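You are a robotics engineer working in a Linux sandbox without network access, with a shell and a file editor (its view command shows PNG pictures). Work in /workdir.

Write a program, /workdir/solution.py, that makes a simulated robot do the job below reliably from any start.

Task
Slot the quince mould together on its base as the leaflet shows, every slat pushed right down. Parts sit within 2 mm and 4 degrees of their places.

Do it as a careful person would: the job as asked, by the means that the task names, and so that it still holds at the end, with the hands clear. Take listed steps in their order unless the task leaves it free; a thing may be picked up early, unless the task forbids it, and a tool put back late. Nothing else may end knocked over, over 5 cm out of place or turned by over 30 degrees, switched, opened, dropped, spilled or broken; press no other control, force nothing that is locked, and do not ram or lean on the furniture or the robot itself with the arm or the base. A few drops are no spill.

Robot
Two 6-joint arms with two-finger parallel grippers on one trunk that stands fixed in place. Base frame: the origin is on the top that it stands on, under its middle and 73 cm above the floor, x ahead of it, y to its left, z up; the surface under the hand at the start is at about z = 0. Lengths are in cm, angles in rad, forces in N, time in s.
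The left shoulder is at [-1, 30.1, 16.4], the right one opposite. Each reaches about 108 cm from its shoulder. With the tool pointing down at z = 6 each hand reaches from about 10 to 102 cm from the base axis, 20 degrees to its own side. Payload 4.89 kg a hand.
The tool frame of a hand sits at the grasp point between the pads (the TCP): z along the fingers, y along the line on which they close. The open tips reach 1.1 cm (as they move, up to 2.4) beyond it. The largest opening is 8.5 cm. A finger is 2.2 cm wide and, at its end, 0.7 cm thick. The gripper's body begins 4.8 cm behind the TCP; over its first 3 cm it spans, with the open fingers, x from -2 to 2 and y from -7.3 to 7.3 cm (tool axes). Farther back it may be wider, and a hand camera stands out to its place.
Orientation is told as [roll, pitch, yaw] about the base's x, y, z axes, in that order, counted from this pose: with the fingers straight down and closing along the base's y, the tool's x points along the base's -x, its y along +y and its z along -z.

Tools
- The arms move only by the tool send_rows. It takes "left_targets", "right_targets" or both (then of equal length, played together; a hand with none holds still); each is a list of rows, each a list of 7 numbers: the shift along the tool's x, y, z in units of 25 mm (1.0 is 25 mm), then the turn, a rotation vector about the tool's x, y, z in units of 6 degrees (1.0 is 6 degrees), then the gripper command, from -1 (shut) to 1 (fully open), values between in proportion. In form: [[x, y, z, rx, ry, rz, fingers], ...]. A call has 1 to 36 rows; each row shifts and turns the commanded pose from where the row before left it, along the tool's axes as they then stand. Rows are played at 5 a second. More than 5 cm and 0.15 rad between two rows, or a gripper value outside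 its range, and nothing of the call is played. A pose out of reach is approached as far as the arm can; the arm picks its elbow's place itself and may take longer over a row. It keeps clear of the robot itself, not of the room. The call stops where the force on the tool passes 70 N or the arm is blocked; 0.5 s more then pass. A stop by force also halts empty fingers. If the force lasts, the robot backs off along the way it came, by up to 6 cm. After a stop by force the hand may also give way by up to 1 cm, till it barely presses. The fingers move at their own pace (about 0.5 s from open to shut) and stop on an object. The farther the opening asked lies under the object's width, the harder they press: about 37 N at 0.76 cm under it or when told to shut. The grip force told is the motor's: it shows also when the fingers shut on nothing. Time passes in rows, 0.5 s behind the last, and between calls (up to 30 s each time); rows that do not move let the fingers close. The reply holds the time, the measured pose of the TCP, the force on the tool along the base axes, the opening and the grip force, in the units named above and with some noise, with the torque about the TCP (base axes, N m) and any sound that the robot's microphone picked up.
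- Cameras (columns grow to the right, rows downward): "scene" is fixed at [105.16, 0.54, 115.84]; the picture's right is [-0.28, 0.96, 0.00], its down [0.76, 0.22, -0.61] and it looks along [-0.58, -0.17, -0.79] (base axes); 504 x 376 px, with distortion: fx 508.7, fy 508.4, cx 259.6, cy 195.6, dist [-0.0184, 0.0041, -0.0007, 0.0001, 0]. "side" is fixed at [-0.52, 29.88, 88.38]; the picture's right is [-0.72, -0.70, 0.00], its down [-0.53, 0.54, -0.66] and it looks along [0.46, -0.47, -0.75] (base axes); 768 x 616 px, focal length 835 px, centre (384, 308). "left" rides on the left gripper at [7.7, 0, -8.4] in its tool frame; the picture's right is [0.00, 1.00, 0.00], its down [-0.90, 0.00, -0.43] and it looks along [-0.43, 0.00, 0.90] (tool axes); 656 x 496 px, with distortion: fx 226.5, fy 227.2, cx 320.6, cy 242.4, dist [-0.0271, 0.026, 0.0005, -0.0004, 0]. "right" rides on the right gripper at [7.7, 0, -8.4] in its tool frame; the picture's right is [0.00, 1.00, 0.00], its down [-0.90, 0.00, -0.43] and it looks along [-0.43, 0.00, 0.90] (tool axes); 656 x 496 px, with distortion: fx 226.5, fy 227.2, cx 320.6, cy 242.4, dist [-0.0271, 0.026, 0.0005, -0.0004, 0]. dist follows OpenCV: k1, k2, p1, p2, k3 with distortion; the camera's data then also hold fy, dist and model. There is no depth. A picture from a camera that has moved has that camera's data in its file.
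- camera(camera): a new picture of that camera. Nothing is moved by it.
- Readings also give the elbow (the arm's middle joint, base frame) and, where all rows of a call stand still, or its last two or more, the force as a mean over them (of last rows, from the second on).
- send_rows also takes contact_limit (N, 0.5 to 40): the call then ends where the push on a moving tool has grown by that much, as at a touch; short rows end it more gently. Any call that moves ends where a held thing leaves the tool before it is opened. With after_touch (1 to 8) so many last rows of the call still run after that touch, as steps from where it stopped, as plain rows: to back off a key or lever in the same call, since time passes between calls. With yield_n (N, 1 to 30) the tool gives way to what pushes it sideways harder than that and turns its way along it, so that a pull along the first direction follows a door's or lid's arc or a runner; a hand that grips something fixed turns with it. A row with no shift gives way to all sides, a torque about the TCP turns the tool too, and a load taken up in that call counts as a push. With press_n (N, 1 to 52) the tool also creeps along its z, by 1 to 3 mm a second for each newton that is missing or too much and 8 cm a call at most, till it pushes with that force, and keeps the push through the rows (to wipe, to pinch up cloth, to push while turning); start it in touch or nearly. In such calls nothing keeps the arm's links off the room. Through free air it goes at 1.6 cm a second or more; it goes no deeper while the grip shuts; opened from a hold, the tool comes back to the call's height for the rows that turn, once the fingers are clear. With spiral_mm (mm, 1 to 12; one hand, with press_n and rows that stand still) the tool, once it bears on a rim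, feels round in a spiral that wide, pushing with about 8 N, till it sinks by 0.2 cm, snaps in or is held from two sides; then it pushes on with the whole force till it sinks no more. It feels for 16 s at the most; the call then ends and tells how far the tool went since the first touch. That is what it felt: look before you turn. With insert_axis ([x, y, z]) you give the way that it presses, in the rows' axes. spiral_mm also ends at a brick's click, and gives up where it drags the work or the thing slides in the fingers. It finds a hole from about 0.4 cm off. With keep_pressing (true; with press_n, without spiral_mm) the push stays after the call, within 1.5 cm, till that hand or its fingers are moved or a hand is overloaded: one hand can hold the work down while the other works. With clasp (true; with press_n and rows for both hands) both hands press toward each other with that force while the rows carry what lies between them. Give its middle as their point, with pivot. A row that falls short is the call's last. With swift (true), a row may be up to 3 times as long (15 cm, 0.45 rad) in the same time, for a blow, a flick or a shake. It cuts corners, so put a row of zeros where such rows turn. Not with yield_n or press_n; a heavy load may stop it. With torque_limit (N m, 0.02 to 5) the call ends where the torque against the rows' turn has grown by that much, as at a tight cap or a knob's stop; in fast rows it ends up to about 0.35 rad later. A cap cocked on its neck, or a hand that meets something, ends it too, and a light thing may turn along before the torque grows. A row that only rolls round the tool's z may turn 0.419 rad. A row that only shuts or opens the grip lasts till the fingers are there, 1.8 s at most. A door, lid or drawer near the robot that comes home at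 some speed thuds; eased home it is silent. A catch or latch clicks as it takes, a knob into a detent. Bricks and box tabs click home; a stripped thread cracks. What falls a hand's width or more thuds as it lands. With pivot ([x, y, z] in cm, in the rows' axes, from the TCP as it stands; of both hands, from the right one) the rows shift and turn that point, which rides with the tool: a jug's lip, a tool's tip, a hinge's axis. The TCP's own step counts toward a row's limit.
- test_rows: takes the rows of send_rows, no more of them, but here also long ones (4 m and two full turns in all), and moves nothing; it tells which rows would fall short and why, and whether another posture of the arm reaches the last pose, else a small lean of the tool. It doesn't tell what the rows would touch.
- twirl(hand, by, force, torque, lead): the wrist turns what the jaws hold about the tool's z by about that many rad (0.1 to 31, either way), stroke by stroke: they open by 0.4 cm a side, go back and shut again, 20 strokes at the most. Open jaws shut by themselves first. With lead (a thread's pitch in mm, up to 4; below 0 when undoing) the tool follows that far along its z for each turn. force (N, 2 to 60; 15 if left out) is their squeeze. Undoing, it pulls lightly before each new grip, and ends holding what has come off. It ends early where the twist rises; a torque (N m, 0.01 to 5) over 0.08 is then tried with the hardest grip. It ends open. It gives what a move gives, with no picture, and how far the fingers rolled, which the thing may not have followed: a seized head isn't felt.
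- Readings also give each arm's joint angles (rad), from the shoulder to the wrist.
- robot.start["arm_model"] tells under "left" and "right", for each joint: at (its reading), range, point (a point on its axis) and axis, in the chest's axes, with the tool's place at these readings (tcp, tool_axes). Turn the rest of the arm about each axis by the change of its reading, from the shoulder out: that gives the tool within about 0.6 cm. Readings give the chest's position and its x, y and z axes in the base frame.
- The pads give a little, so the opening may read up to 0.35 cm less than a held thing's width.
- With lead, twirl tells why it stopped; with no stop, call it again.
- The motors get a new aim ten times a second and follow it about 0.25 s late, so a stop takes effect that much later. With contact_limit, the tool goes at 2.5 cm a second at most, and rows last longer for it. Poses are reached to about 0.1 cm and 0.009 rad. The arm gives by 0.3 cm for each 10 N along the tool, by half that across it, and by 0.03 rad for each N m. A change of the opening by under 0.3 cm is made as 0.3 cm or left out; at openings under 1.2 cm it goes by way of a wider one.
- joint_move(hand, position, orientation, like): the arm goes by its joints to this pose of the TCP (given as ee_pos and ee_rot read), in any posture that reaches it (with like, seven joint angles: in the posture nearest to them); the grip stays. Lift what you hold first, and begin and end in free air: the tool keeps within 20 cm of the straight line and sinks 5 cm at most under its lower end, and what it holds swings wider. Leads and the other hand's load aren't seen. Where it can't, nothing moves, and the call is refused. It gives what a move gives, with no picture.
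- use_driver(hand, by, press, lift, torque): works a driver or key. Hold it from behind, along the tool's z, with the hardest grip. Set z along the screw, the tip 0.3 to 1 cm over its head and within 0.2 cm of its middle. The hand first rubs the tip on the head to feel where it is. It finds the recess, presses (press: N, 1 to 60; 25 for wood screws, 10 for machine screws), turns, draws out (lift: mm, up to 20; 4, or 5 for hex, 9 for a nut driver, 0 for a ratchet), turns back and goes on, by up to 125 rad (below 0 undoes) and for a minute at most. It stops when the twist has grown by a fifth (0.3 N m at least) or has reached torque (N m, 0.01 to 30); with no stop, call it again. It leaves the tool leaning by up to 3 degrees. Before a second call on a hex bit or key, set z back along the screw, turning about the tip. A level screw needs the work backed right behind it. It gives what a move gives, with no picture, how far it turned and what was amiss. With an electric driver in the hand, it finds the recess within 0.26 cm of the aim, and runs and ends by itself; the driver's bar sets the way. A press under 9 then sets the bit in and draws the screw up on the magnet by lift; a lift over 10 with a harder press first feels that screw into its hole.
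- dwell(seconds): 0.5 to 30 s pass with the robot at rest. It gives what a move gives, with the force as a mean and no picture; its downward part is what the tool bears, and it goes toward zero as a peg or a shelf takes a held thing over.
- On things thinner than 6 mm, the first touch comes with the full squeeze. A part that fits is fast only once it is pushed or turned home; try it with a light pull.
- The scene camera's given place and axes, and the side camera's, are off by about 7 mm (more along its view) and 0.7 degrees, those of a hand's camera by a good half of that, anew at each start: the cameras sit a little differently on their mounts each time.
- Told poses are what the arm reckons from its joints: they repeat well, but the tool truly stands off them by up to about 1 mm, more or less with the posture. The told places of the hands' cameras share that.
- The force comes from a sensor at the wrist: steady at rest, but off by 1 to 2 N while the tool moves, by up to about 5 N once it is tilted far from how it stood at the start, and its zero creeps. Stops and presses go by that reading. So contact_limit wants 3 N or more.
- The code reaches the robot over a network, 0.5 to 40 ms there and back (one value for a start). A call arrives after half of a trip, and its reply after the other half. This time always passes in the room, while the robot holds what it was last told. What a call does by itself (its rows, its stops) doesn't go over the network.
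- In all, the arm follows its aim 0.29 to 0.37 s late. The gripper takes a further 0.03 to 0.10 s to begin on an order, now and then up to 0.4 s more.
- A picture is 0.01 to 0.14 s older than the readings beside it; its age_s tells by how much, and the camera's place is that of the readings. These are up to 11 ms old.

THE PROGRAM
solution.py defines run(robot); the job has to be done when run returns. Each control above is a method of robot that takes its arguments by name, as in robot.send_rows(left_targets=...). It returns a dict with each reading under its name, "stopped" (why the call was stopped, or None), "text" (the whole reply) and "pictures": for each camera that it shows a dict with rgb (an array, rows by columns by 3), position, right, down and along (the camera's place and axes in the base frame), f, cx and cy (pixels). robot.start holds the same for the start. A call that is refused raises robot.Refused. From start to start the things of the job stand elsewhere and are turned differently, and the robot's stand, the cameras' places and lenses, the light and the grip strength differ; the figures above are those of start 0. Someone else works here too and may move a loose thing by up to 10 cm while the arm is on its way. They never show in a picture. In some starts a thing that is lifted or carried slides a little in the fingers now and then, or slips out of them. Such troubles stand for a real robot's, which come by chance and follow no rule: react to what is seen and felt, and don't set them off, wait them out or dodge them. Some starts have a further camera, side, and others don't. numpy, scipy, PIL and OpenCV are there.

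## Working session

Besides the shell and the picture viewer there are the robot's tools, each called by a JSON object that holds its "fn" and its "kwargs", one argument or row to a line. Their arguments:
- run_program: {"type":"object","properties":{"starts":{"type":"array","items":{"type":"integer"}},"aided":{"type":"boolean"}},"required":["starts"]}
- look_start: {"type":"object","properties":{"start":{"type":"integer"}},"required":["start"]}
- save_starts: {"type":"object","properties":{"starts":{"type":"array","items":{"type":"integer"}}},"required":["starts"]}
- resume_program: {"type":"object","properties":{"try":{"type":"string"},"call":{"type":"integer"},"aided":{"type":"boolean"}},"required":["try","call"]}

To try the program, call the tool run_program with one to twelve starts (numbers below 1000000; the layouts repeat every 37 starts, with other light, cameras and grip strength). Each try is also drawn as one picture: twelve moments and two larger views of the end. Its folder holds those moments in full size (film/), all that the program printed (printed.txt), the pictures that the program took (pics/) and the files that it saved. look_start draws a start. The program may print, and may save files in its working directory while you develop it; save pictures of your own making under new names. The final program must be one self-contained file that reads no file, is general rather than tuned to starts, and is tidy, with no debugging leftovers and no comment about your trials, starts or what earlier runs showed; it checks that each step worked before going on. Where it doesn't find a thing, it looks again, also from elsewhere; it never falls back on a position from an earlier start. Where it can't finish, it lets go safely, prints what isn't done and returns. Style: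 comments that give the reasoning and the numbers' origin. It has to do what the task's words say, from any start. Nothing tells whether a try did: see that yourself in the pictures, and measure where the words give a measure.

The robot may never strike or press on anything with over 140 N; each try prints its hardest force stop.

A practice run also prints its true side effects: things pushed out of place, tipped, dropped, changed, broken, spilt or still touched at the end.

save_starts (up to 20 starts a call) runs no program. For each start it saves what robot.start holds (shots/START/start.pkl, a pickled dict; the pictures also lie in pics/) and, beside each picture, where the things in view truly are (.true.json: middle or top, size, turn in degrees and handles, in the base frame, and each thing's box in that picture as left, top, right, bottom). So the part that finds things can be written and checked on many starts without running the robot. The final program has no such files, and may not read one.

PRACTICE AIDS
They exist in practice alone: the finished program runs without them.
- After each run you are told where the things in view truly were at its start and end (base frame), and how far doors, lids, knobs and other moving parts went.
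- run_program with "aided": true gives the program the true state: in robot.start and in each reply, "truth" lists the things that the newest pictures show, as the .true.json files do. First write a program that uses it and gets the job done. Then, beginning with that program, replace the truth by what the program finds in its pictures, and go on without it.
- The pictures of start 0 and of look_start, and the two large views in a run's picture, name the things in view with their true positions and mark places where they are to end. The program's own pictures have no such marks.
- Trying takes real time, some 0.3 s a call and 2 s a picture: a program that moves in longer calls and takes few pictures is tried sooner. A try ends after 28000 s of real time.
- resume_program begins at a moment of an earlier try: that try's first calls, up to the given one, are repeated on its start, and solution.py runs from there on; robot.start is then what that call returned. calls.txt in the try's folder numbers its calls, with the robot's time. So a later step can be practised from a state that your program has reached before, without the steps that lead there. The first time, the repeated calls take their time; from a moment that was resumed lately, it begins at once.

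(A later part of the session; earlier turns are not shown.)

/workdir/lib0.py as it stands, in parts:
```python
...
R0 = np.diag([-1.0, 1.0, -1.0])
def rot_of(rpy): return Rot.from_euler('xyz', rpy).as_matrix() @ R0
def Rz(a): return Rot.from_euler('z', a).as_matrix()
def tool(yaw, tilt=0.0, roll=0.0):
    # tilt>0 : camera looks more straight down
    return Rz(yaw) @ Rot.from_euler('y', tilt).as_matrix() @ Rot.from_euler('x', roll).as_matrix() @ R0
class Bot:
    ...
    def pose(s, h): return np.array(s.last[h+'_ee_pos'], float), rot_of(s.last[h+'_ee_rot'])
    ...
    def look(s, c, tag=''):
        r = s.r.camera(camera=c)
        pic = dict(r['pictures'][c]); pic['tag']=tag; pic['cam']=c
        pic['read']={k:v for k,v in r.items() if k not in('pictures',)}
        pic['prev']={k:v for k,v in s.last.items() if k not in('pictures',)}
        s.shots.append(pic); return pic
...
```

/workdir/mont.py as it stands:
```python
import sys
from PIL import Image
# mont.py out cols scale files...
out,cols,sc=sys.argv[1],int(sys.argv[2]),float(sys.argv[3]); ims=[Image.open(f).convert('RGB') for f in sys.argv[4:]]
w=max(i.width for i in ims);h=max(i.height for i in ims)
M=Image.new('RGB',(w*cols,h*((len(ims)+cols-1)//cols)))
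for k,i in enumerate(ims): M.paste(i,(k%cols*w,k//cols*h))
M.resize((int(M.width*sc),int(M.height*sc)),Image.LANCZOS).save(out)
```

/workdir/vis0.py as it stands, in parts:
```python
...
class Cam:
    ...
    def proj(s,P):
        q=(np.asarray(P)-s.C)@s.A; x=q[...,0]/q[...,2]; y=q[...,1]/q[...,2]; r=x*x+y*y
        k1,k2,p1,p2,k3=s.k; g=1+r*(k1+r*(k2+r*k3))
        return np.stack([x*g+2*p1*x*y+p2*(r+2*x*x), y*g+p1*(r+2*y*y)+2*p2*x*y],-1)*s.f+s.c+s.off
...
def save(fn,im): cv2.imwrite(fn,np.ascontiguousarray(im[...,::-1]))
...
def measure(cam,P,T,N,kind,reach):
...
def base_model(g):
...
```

View /workdir/tmp/a.png

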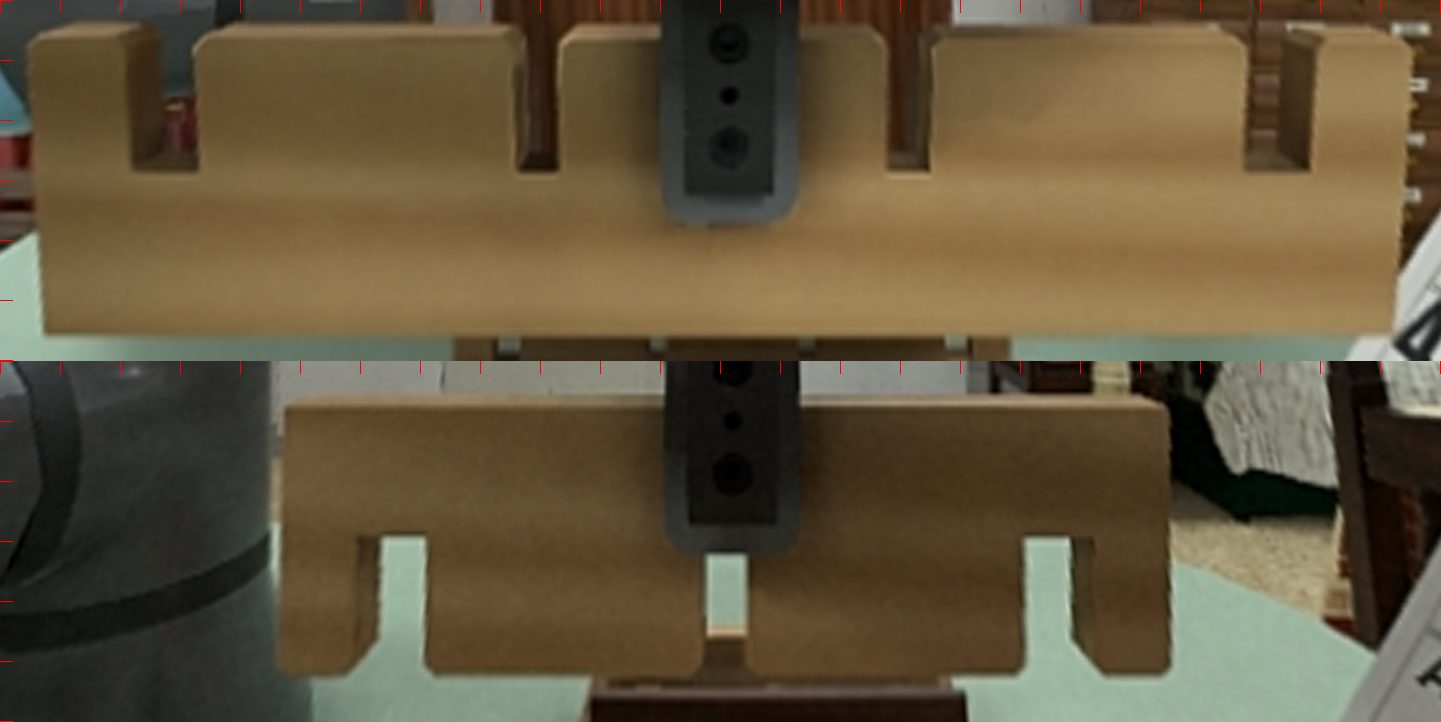

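```bash
cd /workdir; cat lib0.py > solution.py; cat >> solution.py <<'E'
def run(robot):
    b=Bot(robot); rng=np.random.default_rng(0)
    cmd=list(b.pose('left'))
    def go(p,R,tag=None,hold=1,**kw):
        rows=b.rows('left',np.array(p,float),R,-0.8,start=cmd)+[[0,0,0,0,0,0,-0.8]]*hold
        b.last=robot.send_rows(left_targets=rows,**kw); cmd[:]=[np.array(p,float),R]
        if tag:
            pic=b.look('left',tag); pic['cmd']=list(cmd)
    go([35,0,32],tool(0))
    p0=np.array([35,-9,11.]); R=tool(-1.52)
    go(p0,R,'s0')
    for amp,ang in[(0.3,0.025),(1.0,0.06),(0.3,0.0)]:
        for i in range(8):
            d=rng.uniform(-0.1,0.1,3); r=rng.uniform(-0.01,0.01,3)*[0.3,0.3,1]
            Q=Rot.from_rotvec(r).as_matrix()@R
            go(p0+d+[0,0,amp],Rz(ang)@Q,hold=0)
            go(p0+d,Q,f'a{amp},{ang}')
    for i in range(8):
        d=rng.uniform(-0.1,0.1,3); r=rng.uniform(-0.01,0.01,3)*[0.3,0.3,1]
        Q=Rot.from_rotvec(r).as_matrix()@R
        go(p0+d+[0,0,1],Rz(0.06)@Q,hold=0)
        go(p0+d,Q,f'cl',contact_limit=5)
    for i in range(6):
        go(cmd[0]-[0,0,0.2],Q,'down',contact_limit=5)
    b.save()
E
cat > tmp/t5.py <<'E'
import sys; sys.path.insert(0,'.')
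from vis0 import *
S=pickle.load(open(sys.argv[1]+'/shots.pkl','rb'))
G=np.array([13,8.5,11.578,5.6,0.564,0.357,6.125,2.71,0.98,0.445,0,0]); M=base_model(G)
R=Rz(np.radians(-87.276)); P=M[:,:3]@R.T+[35.151,-8.873,2.6]; T=M[:,3:6]@R.T; N=M[:,6:9]@R.T
d0=np.array([-0.1178,0.1862,0.2327,0.0039,0.0135,-0.0029]); d=d0.copy()
ref=None
print('minus commanded: seen pos(mm) rot(mrad) | told cam | told ee')
for i,p in enumerate(S):
    for reach in[4,2,1.5]:
        q,n,ok=measure(Cam(p,d),P,T,N,M[:,9],reach)
        d=least_squares(lambda d:np.sum((Cam(p,d).proj(P[ok])-q[ok])*n[ok],1),d,loss='cauchy',f_scale=reach/5,x_scale='jac').x
    c=Cam(p,d); t=Cam(p,d0); e=np.array(p['prev']['left_ee_pos']); E=rot_of(p['prev']['left_ee_rot']); cp,cR=p['cmd']
    if ref is None: ref=1; off=c.A.T@(cp-c.C); offt=t.A.T@(cp-t.C); Qc=c.A.T@cR; Qt=t.A.T@cR
    rv=lambda a,b:Rot.from_matrix(a@b.T).as_rotvec()*1e3
    fm=lambda a:' '.join('%5.2f'%v for v in a); fr=lambda a:' '.join('%5.1f'%v for v in a)
    print(p['tag'][:10].ljust(10),fm(10*(c.C+c.A@off-cp)),fr(rv(c.A@Qc,cR)),'|',fm(10*(t.C+t.A@offt-cp)),fr(rv(t.A@Qt,cR)),'|',fm(10*(e-cp)),fr(rv(E,cR)), '|',fm(10*cp-[350,-90,110]),fr(rv(cR,tool(-1.52))))
E
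```

```text
(no output)
```

{"fn": "run_program", "kwargs": {
  "starts": [0]
}}

```text
start 0: the program ran to its end; ended at 75 s after 111 calls; force stops 0; side effects: none; picture: runs/006_start0/film.png
truly, at the start (base frame, cm): mould base middle [35.1, -8.9, 1.3], turned -87.0 degrees; side rail middle [32.6, 21.2, 3.4], turned 0.0 degrees; middle rail middle [32.6, 16.4, 3.4], turned 0.0 degrees; side rail middle [32.6, 11.6, 3.4], turned 0.0 degrees; end slat middle [34.3, -29.6, 3.1], turned 0.0 degrees; thin slat middle [34.4, -34.4, 3.1], turned 0.0 degrees; thin slat middle [34.4, -39.2, 3.1], turned 0.0 degrees; end slat middle [34.4, -44.0, 3.1], turned 0.0 degrees; mould leaflet middle [55.5, -10.0, 13.3], turned -90.0 degrees; rail holder middle [32.6, 16.4, 0.9], turned -90.0 degrees; slat holder middle [34.4, -36.8, 0.9], turned -90.0 degrees
truly, at the end (base frame, cm): mould base middle [35.1, -8.9, 1.3], turned -87.0 degrees; side rail middle [32.6, 21.2, 3.4], turned 0.0 degrees; middle rail middle [32.6, 16.4, 3.4], turned 0.0 degrees; side rail middle [32.6, 11.6, 3.4], turned 0.0 degrees; end slat middle [34.3, -29.6, 3.1], turned 0.0 degrees; thin slat middle [34.4, -34.4, 3.1], turned 0.0 degrees; thin slat middle [34.4, -39.2, 3.1], turned 0.0 degrees; end slat middle [34.4, -44.0, 3.1], turned 0.0 degrees; mould leaflet middle [55.5, -10.0, 13.3], turned -90.0 degrees; rail holder middle [32.6, 16.4, 0.9], turned -90.0 degrees; slat holder middle [34.4, -36.8, 0.9], turned -90.0 degrees
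```

```bash
cd /workdir; python3 tmp/t5.py runs/006_start0
```

```text
minus commanded: seen pos(mm) rot(mrad) | told cam | told ee
s0          0.00 -0.00 -0.00   0.0   0.0  -0.0 |  0.00  0.00 -0.00   0.0   0.0   0.0 | -0.10  0.10 -0.10  -0.2   3.0  -0.0 |  0.00  0.00  0.00   0.0   0.0   0.0
a0.3,0.025  0.07 -0.40 -0.29   2.1  -2.4  -2.8 |  0.09 -0.27 -0.44   2.3  -2.1  -2.5 |  0.03 -0.24 -0.48   0.8   0.0  -3.3 |  0.27 -0.46 -0.92  -2.9   1.9   8.3
a0.3,0.025 -0.05 -0.51 -0.21   2.4  -0.8  -2.0 | -0.05 -0.44 -0.20   2.7  -0.4  -1.8 | -0.31 -0.26 -0.29   2.3   1.3  -2.0 |  0.21  0.46  0.09   2.6   1.9  -9.9
a0.3,0.025 -0.32  0.07  0.22   0.2  -3.3   0.5 | -0.54  0.20  0.37   0.3  -3.3   0.3 | -0.61  0.23  0.14  -2.2  -0.4  -0.8 |  0.71 -0.93  0.46  -1.9   2.2   0.8
a0.3,0.025  0.56  0.29 -0.36   0.1  -1.9  -1.1 |  0.54  0.21 -0.51   0.4  -2.2  -1.1 |  0.40  0.35 -0.66  -0.8   0.8  -0.9 | -0.40 -0.15 -0.94  -2.3   1.0   2.9
a0.3,0.025  0.07 -0.69 -0.04   3.4  -0.4   3.6 | -0.03 -0.51  0.01   3.5   0.2   3.7 | -0.33 -0.37 -0.09   1.9   2.2   4.0 |  0.23 -0.23  0.99   2.9   1.1   3.0
a0.3,0.025 -0.32  0.15  0.24   4.5   0.1  -1.8 | -0.24  0.31  0.17   4.6   0.4  -1.7 | -0.68  0.32 -0.07   3.5   4.1  -2.2 |  0.38 -0.22 -0.73   1.3   0.2  -3.8
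a0.3,0.025 -0.27  0.03 -0.03  -2.0  -2.5   2.9 | -0.34  0.35 -0.22  -2.3  -2.4   3.2 | -0.37  0.22 -0.37  -3.1  -0.6   1.6 | -0.03  0.78  0.87  -0.9   0.4  -3.6
a0.3,0.025 -0.29  0.08  0.04   5.4  -7.0   5.7 | -0.26  0.22 -0.15   5.5  -6.5   5.9 | -0.49  0.32 -0.28   4.9  -3.0   5.5 |  0.19 -0.32 -0.22   2.3  -1.6   2.5
a1.0,0.06   0.49 -0.04  0.17   4.3  -5.8   4.1 |  0.46  0.13  0.15   4.0  -5.5   4.4 |  0.33  0.23  0.03   2.6  -2.2   3.8 | -0.83  0.67  0.57  -1.6   2.3  -8.8
a1.0,0.06   0.39  0.05  0.18   1.0  -1.5   0.9 |  0.37  0.31  0.19   1.0  -1.4   1.0 |  0.03  0.10 -0.00   0.2   1.7  -0.0 | -0.33 -0.70 -0.10   1.8  -1.6  -9.0
a1.0,0.06   0.28 -0.21 -0.24   1.3  -2.9   4.3 |  0.34 -0.01 -0.21   1.4  -2.8   4.5 |  0.19  0.00 -0.68  -0.4   0.2   3.6 | -0.19 -0.60 -0.82   0.5  -1.2   3.4
a1.0,0.06   0.20  0.14 -0.21   2.1  -5.9  -0.1 | -0.03  0.15 -0.31   2.4  -5.7  -0.0 |  0.00  0.22 -0.53   0.5  -2.9  -0.5 | -0.60  0.88 -0.27  -2.4   0.8   8.5
a1.0,0.06  -0.42  0.19  0.05   0.8  -5.1   3.1 | -0.29  0.10 -0.03   1.1  -5.2   3.2 | -0.68  0.19 -0.20   0.6  -2.7   2.1 | -0.12  0.91 -0.00  -0.4   0.7   9.9
a1.0,0.06  -0.12  0.30 -0.05   0.3  -5.1   0.5 | -0.23  0.66 -0.15   0.7  -4.6   0.8 | -0.20  0.28 -0.42   0.1  -2.2  -0.7 |  0.90 -0.08  0.52  -0.0   0.2   5.7
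a1.0,0.06  -0.07 -0.48 -0.08  -0.6  -0.1  -1.7 | -0.16 -0.18 -0.17  -0.5  -0.6  -1.8 | -0.13 -0.27 -0.22  -1.6   2.4  -2.6 | -0.17  0.47  0.42   2.6  -2.3   4.6
a1.0,0.06   0.40 -0.28 -0.38   0.9  -4.6  -1.0 |  0.09 -0.34 -0.47   1.0  -4.2  -1.0 |  0.15 -0.04 -0.43  -0.3  -0.8  -2.1 |  0.85  0.94 -0.97   2.2   2.9   9.1
a0.3,0.0   -0.10  0.19 -0.21   1.2  -1.2   5.0 | -0.30  0.15 -0.35   1.6  -1.3   5.1 | -0.30  0.35 -0.28  -0.0   2.2   5.4 | -0.70  0.95  0.78   1.9  -0.1  -5.4
a0.3,0.0   -0.16 -0.44  0.02   3.1  -1.0  -0.3 | -0.15 -0.34  0.02   3.0  -0.9  -0.2 | -0.30 -0.15 -0.33   1.6   2.5  -0.6 |  0.60  0.85 -0.47   0.2  -0.3   8.6
a0.3,0.0    0.39 -0.38  0.33   6.1  -2.4   0.5 |  0.18 -0.21  0.22   6.2  -2.4   0.3 |  0.22 -0.06  0.37   4.7   0.8   0.7 | -0.92  0.46  0.23  -2.8   1.3  -9.7
a0.3,0.0    0.15 -0.65 -0.47   5.6  -3.4  -0.4 |  0.08 -0.49 -0.39   5.7  -3.2  -0.5 |  0.08 -0.23 -0.46   4.5   0.0  -0.3 |  0.52  0.03  0.86  -2.6   2.0  -8.7
a0.3,0.0    0.27 -0.79 -0.50   3.1   1.0  -4.0 |  0.09 -0.70 -0.49   3.0   0.2  -4.3 | -0.39 -0.66 -0.53   1.6   2.5  -5.8 | -0.31 -0.14  0.93   0.4  -1.4  -5.2
a0.3,0.0    0.16 -0.06 -0.09   4.4  -2.2  -1.6 |  0.07  0.06 -0.13   5.0  -1.5  -1.5 |  0.02  0.05 -0.25   3.2   1.6  -3.1 |  0.78 -0.55 -0.75  -1.3   0.5   1.1
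a0.3,0.0    0.08 -0.60 -0.16   3.9  -4.4  -3.4 |  0.02 -0.50 -0.16   4.3  -2.8  -3.0 | -0.12 -0.42 -0.48   2.4   0.2  -4.5 |  0.62  0.12 -0.42  -0.5   1.9   2.5
a0.3,0.0   -0.04 -0.15 -0.53   3.0  -2.6  -2.1 | -0.16  0.13 -0.68   3.0  -2.8  -2.1 | -0.32  0.06 -0.81   3.3   0.1  -3.9 |  0.92 -0.26  0.11   0.6   2.1  -7.1
cl          0.63 -0.14 -0.56   0.2  -1.8   2.1 |  0.51  0.01 -0.46   0.4  -1.2   2.3 |  0.19 -0.02 -0.89   0.1   0.6   2.4 | -0.19  0.82 -0.91   1.9  -0.5   6.6
cl          0.65 -0.35  0.02   1.5  -0.2   2.5 |  0.42 -0.30 -0.24   1.5  -0.4   2.3 |  0.38 -0.03 -0.16   1.1   1.5   2.9 | -0.98 -0.27 -0.84   0.9  -1.4   4.1
cl         -0.12 -0.55  0.13   4.9  -2.0   0.6 | -0.22 -0.42  0.16   5.5  -0.6   0.8 | -0.19 -0.45 -0.13   4.5   2.8  -0.6 |  0.89 -0.75  0.73  -2.6  -0.7  -1.4
cl          0.23 -0.19  0.04   3.9  -0.4  -1.3 |  0.12 -0.02  0.06   3.6  -0.1  -1.1 |  0.02  0.05 -0.15   2.1   2.4  -2.3 | -0.02  0.95  0.55  -1.1  -1.4   7.3
cl          0.59 -0.29 -0.11  -0.3  -0.1   4.0 |  0.46 -0.22 -0.38  -0.4  -0.3   3.9 |  0.24 -0.02 -0.39  -1.1   3.2   2.4 |  0.76  0.02 -0.31   3.0  -1.1  -6.3
cl          0.19  0.11 -0.10  -0.2  -3.7  -1.1 |  0.13  0.13 -0.25   0.1  -3.5  -0.9 |  0.04  0.18 -0.44  -0.8  -1.5  -2.0 |  0.76  0.62  0.34   2.8   2.6   5.0
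cl          0.58  0.02 -0.23   1.1  -2.3   1.9 |  0.49  0.08 -0.45   1.2  -2.3   1.9 |  0.38  0.31 -0.58   0.9   0.8   1.7 |  0.72 -0.51 -0.72   1.0   1.3  -6.7
cl          0.13  0.12  0.07   0.3  -0.3  -1.9 | -0.10  0.12  0.25   0.1  -0.6  -2.1 |  0.01  0.38 -0.12  -0.5   1.8  -2.5 | -0.21  0.82  0.12   0.5  -1.8   0.5
down        0.09  0.14  0.05  -0.2  -0.6  -1.8 |  0.02  0.02 -0.16   0.1  -0.6  -1.9 | -0.09  0.48 -0.22  -0.5   1.8  -2.5 | -0.21  0.82 -1.88   0.5  -1.8   0.5
down        0.06  0.14 -0.02  -0.2  -0.7  -1.8 | -0.19  0.22 -0.05   0.1  -0.5  -1.9 | -0.19  0.28 -0.12  -0.5   1.8  -2.5 | -0.21  0.82 -3.88   0.5  -1.8   0.5
down        0.02  0.18 -0.08  -0.4  -0.7  -1.8 | -0.13  0.31 -0.05  -0.1  -0.5  -2.2 | -0.09  0.28 -0.22  -0.5   1.8  -2.5 | -0.21  0.82 -5.88   0.5  -1.8   0.5
down       -0.02  0.16 -0.19  -0.1  -0.6  -1.8 | -0.08  0.42 -0.35   0.1  -0.7  -1.9 |  0.01  0.28 -0.32  -0.5   1.8  -2.5 | -0.21  0.82 -7.88   0.5  -1.8   0.5
down       -0.01  0.12 -0.24   0.2  -0.5  -1.7 | -0.16  0.33 -0.16   0.2  -0.9  -1.8 | -0.19  0.48 -0.42  -0.5   1.8  -2.5 | -0.21  0.82 -9.88   0.5  -1.8   0.5
down       -0.03  0.12 -0.29   0.0  -0.8  -1.8 | -0.01  0.32 -0.35   0.1  -0.5  -1.9 | -0.19  0.28 -0.62  -0.5   1.8  -2.5 | -0.21  0.82 -11.88   0.5  -1.8   0.5
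```

```bash
cd /workdir
P=runs/005_start0/pics; python3 -c "
from PIL import Image
M=Image.new('RGB',(440,430))
for k,f in enumerate(['079_left','083_left','106_right','109_right']): M.paste(Image.open('$P/'+f+'.png').crop((267,0,377,430)),(110*k,0))
M.resize((1320,1290),Image.BICUBIC).save('tmp/a.png')"; python3 mont.py tmp/b.png 5 0.42 $(for i in 2 3 4 5 6 8 10 12 14 17 19 20 24 26 30 32 35 36 22 29; do echo shots/$i/pics/000_left.png; done)
```

```text
(no output)
```

View /workdir/tmp/a.png

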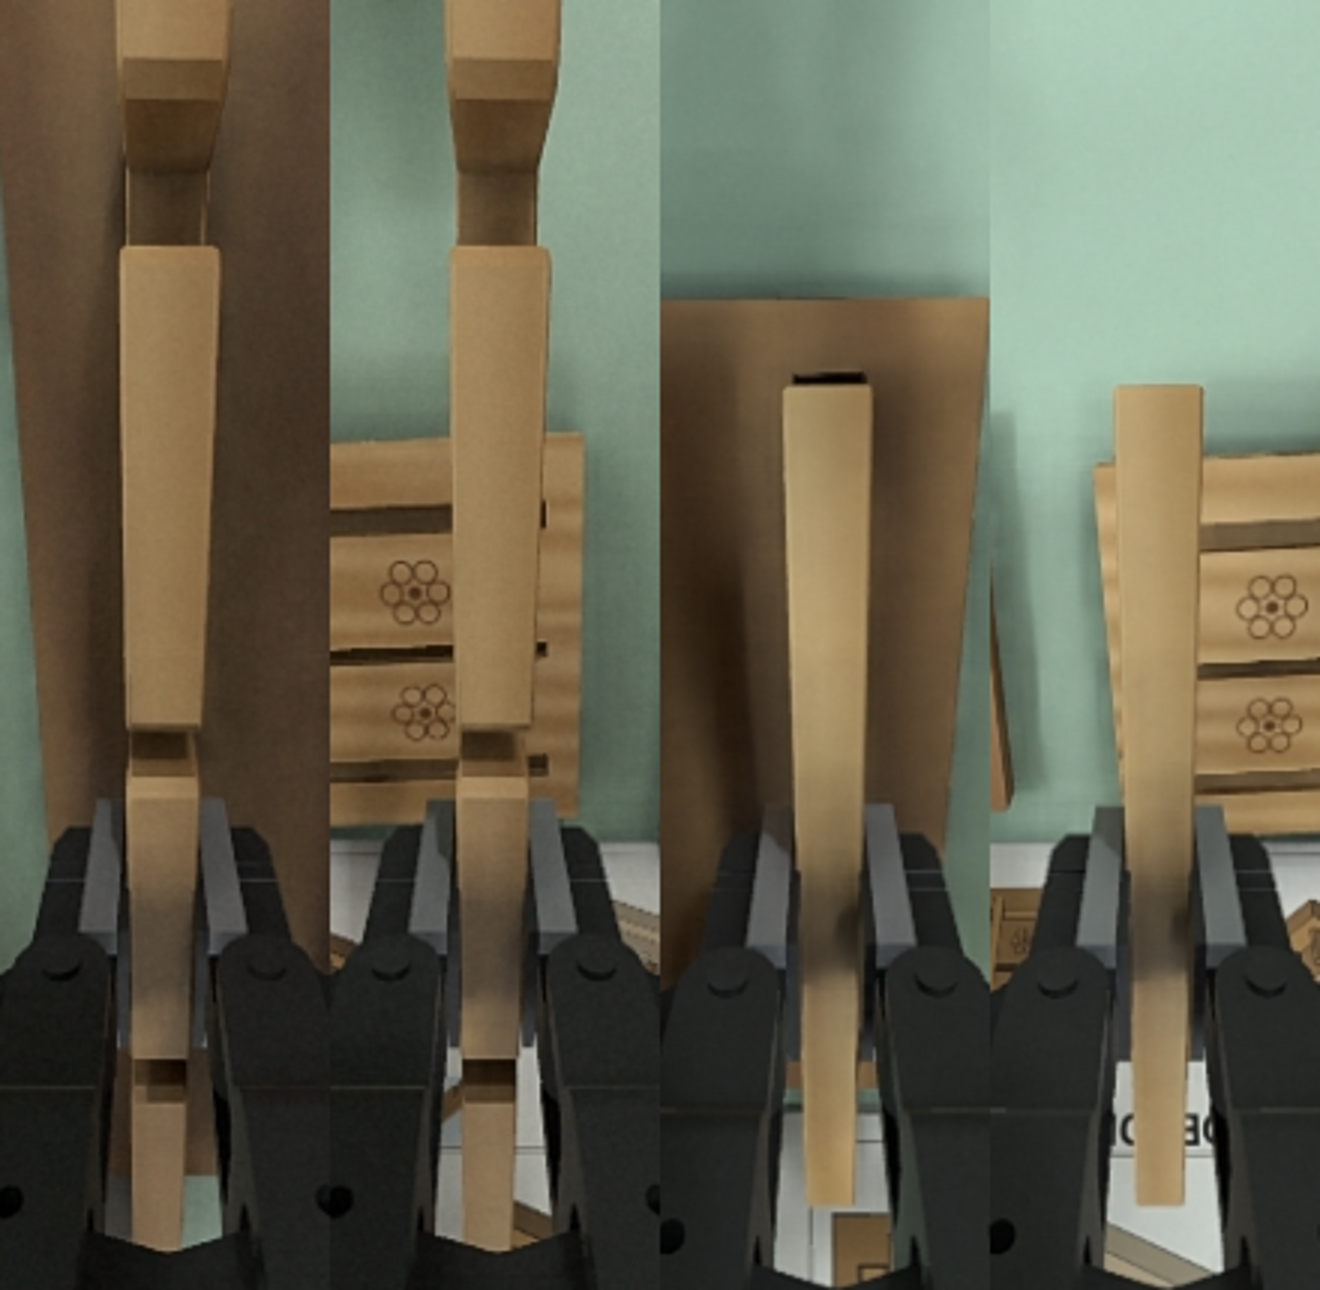

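View /workdir/tmp/b.png

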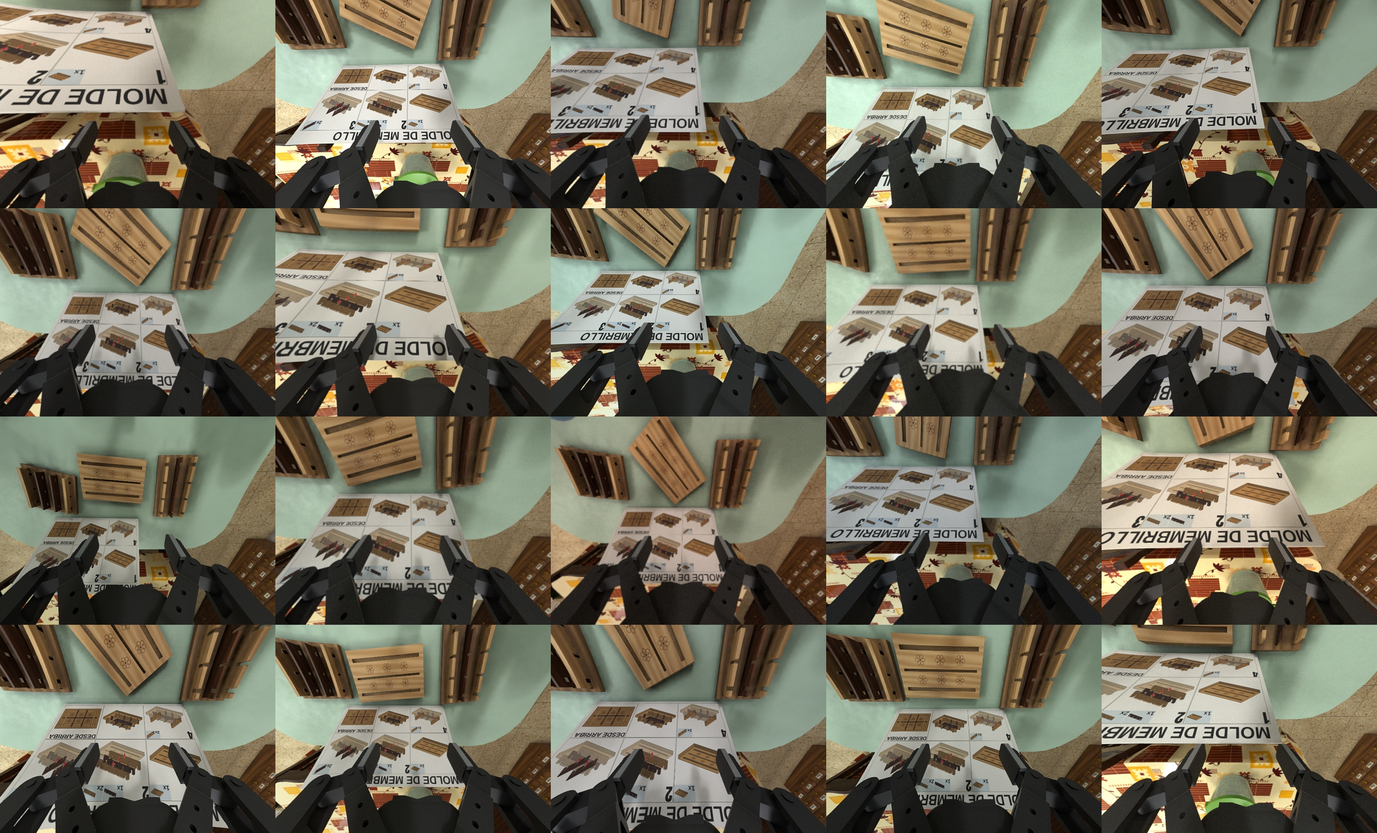

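```bash
cd /workdir; cat > tmp/t6.py <<'E'
import sys; sys.path.insert(0,'.')
from vis0 import *
np.set_printoptions(precision=3,suppress=True,linewidth=200)
for h in['left','right']:
    A=[]
    for s in range(37):
        d=pickle.load(open(f'shots/{s}/start.pkl','rb')); p=d['pictures'][h]; c=Cam(p)
        R=rot_of(d[h+'_ee_rot'])@R0; t=np.array(d[h+'_ee_pos'])
        M=np.array([[0,1,0],[.9024,0,.4308],[.4308,0,-.9024]]).T
        A.append(np.r_[R.T@(c.C-t),Rot.from_matrix(R.T@c.A@M.T).as_rotvec()*1e3,p['f'],p['cx'],p['cy'],p['dist'][:2],p['rgb'].shape[:2]])
    A=np.array(A); print(A[:5]); print(A.mean(0),A.std(0),A.min(0),A.max(0),sep='\n')
for s in range(0,37,4):
    d=pickle.load(open(f'shots/{s}/start.pkl','rb')); print(d['chest position'],d['pictures']['scene']['position'],d['pictures']['side']['position'],d['arm_model']['left']['point'][0])
E
python3 tmp/t6.py
```

```text
[[ -7.66    0.003   8.46   -0.369   0.001  -0.637 226.5   320.6   242.4    -0.027   0.026 496.    656.   ]
 [ -7.68   -0.03    8.45   -0.569   0.224  -0.067 226.5   320.6   242.4    -0.027   0.026 496.    656.   ]
 [ -7.697  -0.015   8.455   1.146   0.013   0.882 226.5   320.6   242.4    -0.027   0.026 496.    656.   ]
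 [ -7.69   -0.005   8.45   -1.188   1.473   1.37  226.5   320.6   242.4    -0.027   0.026 496.    656.   ]
 [ -7.677   0.04    8.455   2.322   0.997  -1.624 226.5   320.6   242.4    -0.027   0.026 496.    656.   ]]
[ -7.679   0.005   8.457  -0.133   0.235  -0.447 226.5   320.6   242.4    -0.027   0.026 496.    656.   ]
[0.021 0.026 0.013 0.998 1.058 0.962 0.    0.    0.    0.    0.    0.    0.   ]
[ -7.73   -0.05    8.435  -2.684  -2.193  -2.204 226.5   320.6   242.4    -0.027   0.026 496.    656.   ]
[ -7.64    0.052   8.485   2.322   2.667   1.792 226.5   320.6   242.4    -0.027   0.026 496.    656.   ]
[[ -7.78   -0.046   8.54   -1.005  -0.001   0.616 226.5   320.6   242.4    -0.027   0.026 496.    656.   ]
 [ -7.753   0.058   8.511  -1.398   1.213   0.491 226.5   320.6   242.4    -0.027   0.026 496.    656.   ]
 [ -7.673   0.096   8.516   1.425   0.792   0.055 226.5   320.6   242.4    -0.027   0.026 496.    656.   ]
 [ -7.63   -0.09    8.51    0.495   1.341  -0.099 226.5   320.6   242.4    -0.027   0.026 496.    656.   ]
 [ -7.76   -0.106   8.53    2.      2.151  -0.511 226.5   320.6   242.4    -0.027   0.026 496.    656.   ]]
[ -7.705  -0.007   8.523  -0.001   0.651  -0.237 226.5   320.6   242.4    -0.027   0.026 496.    656.   ]
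[0.066 0.083 0.015 1.051 1.017 0.899 0.    0.    0.    0.    0.    0.    0.   ]
[ -7.803  -0.14    8.485  -2.896  -1.433  -2.81  226.5   320.6   242.4    -0.027   0.026 496.    656.   ]
[ -7.6     0.14    8.56    2.      2.672   1.352 226.5   320.6   242.4    -0.027   0.026 496.    656.   ]
[-0.01, 0.0, 16.4] [105.16   0.54 115.84] [-0.52 29.88 88.38] [6.0, 42.0, 0.0]
[0.01, -0.01, 16.39] [ 88.26 -38.14  84.75] [  3.53 -79.44  74.98] [6.0, 42.0, 0.0]
[0.02, -0.0, 16.41] [ 90.64 -34.86  86.2 ] [ -2.57  -0.84 109.74] [6.0, 42.0, 0.0]
[0.01, -0.02, 16.4] [ 90.02 -41.12  71.1 ] [  7.13 -23.23  96.7 ] [6.0, 42.0, 0.0]
[0.01, 0.01, 16.38] [38.14 62.5  65.91] [ -62.49 -183.95  126.84] [6.0, 42.0, 0.0]
[0.01, -0.01, 16.41] [91.07  2.14 75.03] [ 2.67 10.22 98.52] [6.0, 42.0, 0.0]
[0.02, 0.0, 16.4] [ 87.02 -22.41  80.18] [-12.15  18.12 131.48] [6.0, 42.0, 0.0]
[0.0, -0.01, 16.4] [-11.68 -68.57  67.06] [ 4.06 13.38 95.95] [6.0, 42.0, 0.0]
[-0.0, -0.0, 16.4] [31.72 38.3  90.45] [  2.57 -95.53  44.56] [6.0, 42.0, 0.0]
[0.01, -0.0, 16.41] [ 86.32 -15.94  87.25] [  3.97   2.19 105.46] [6.0, 42.0, 0.0]
```

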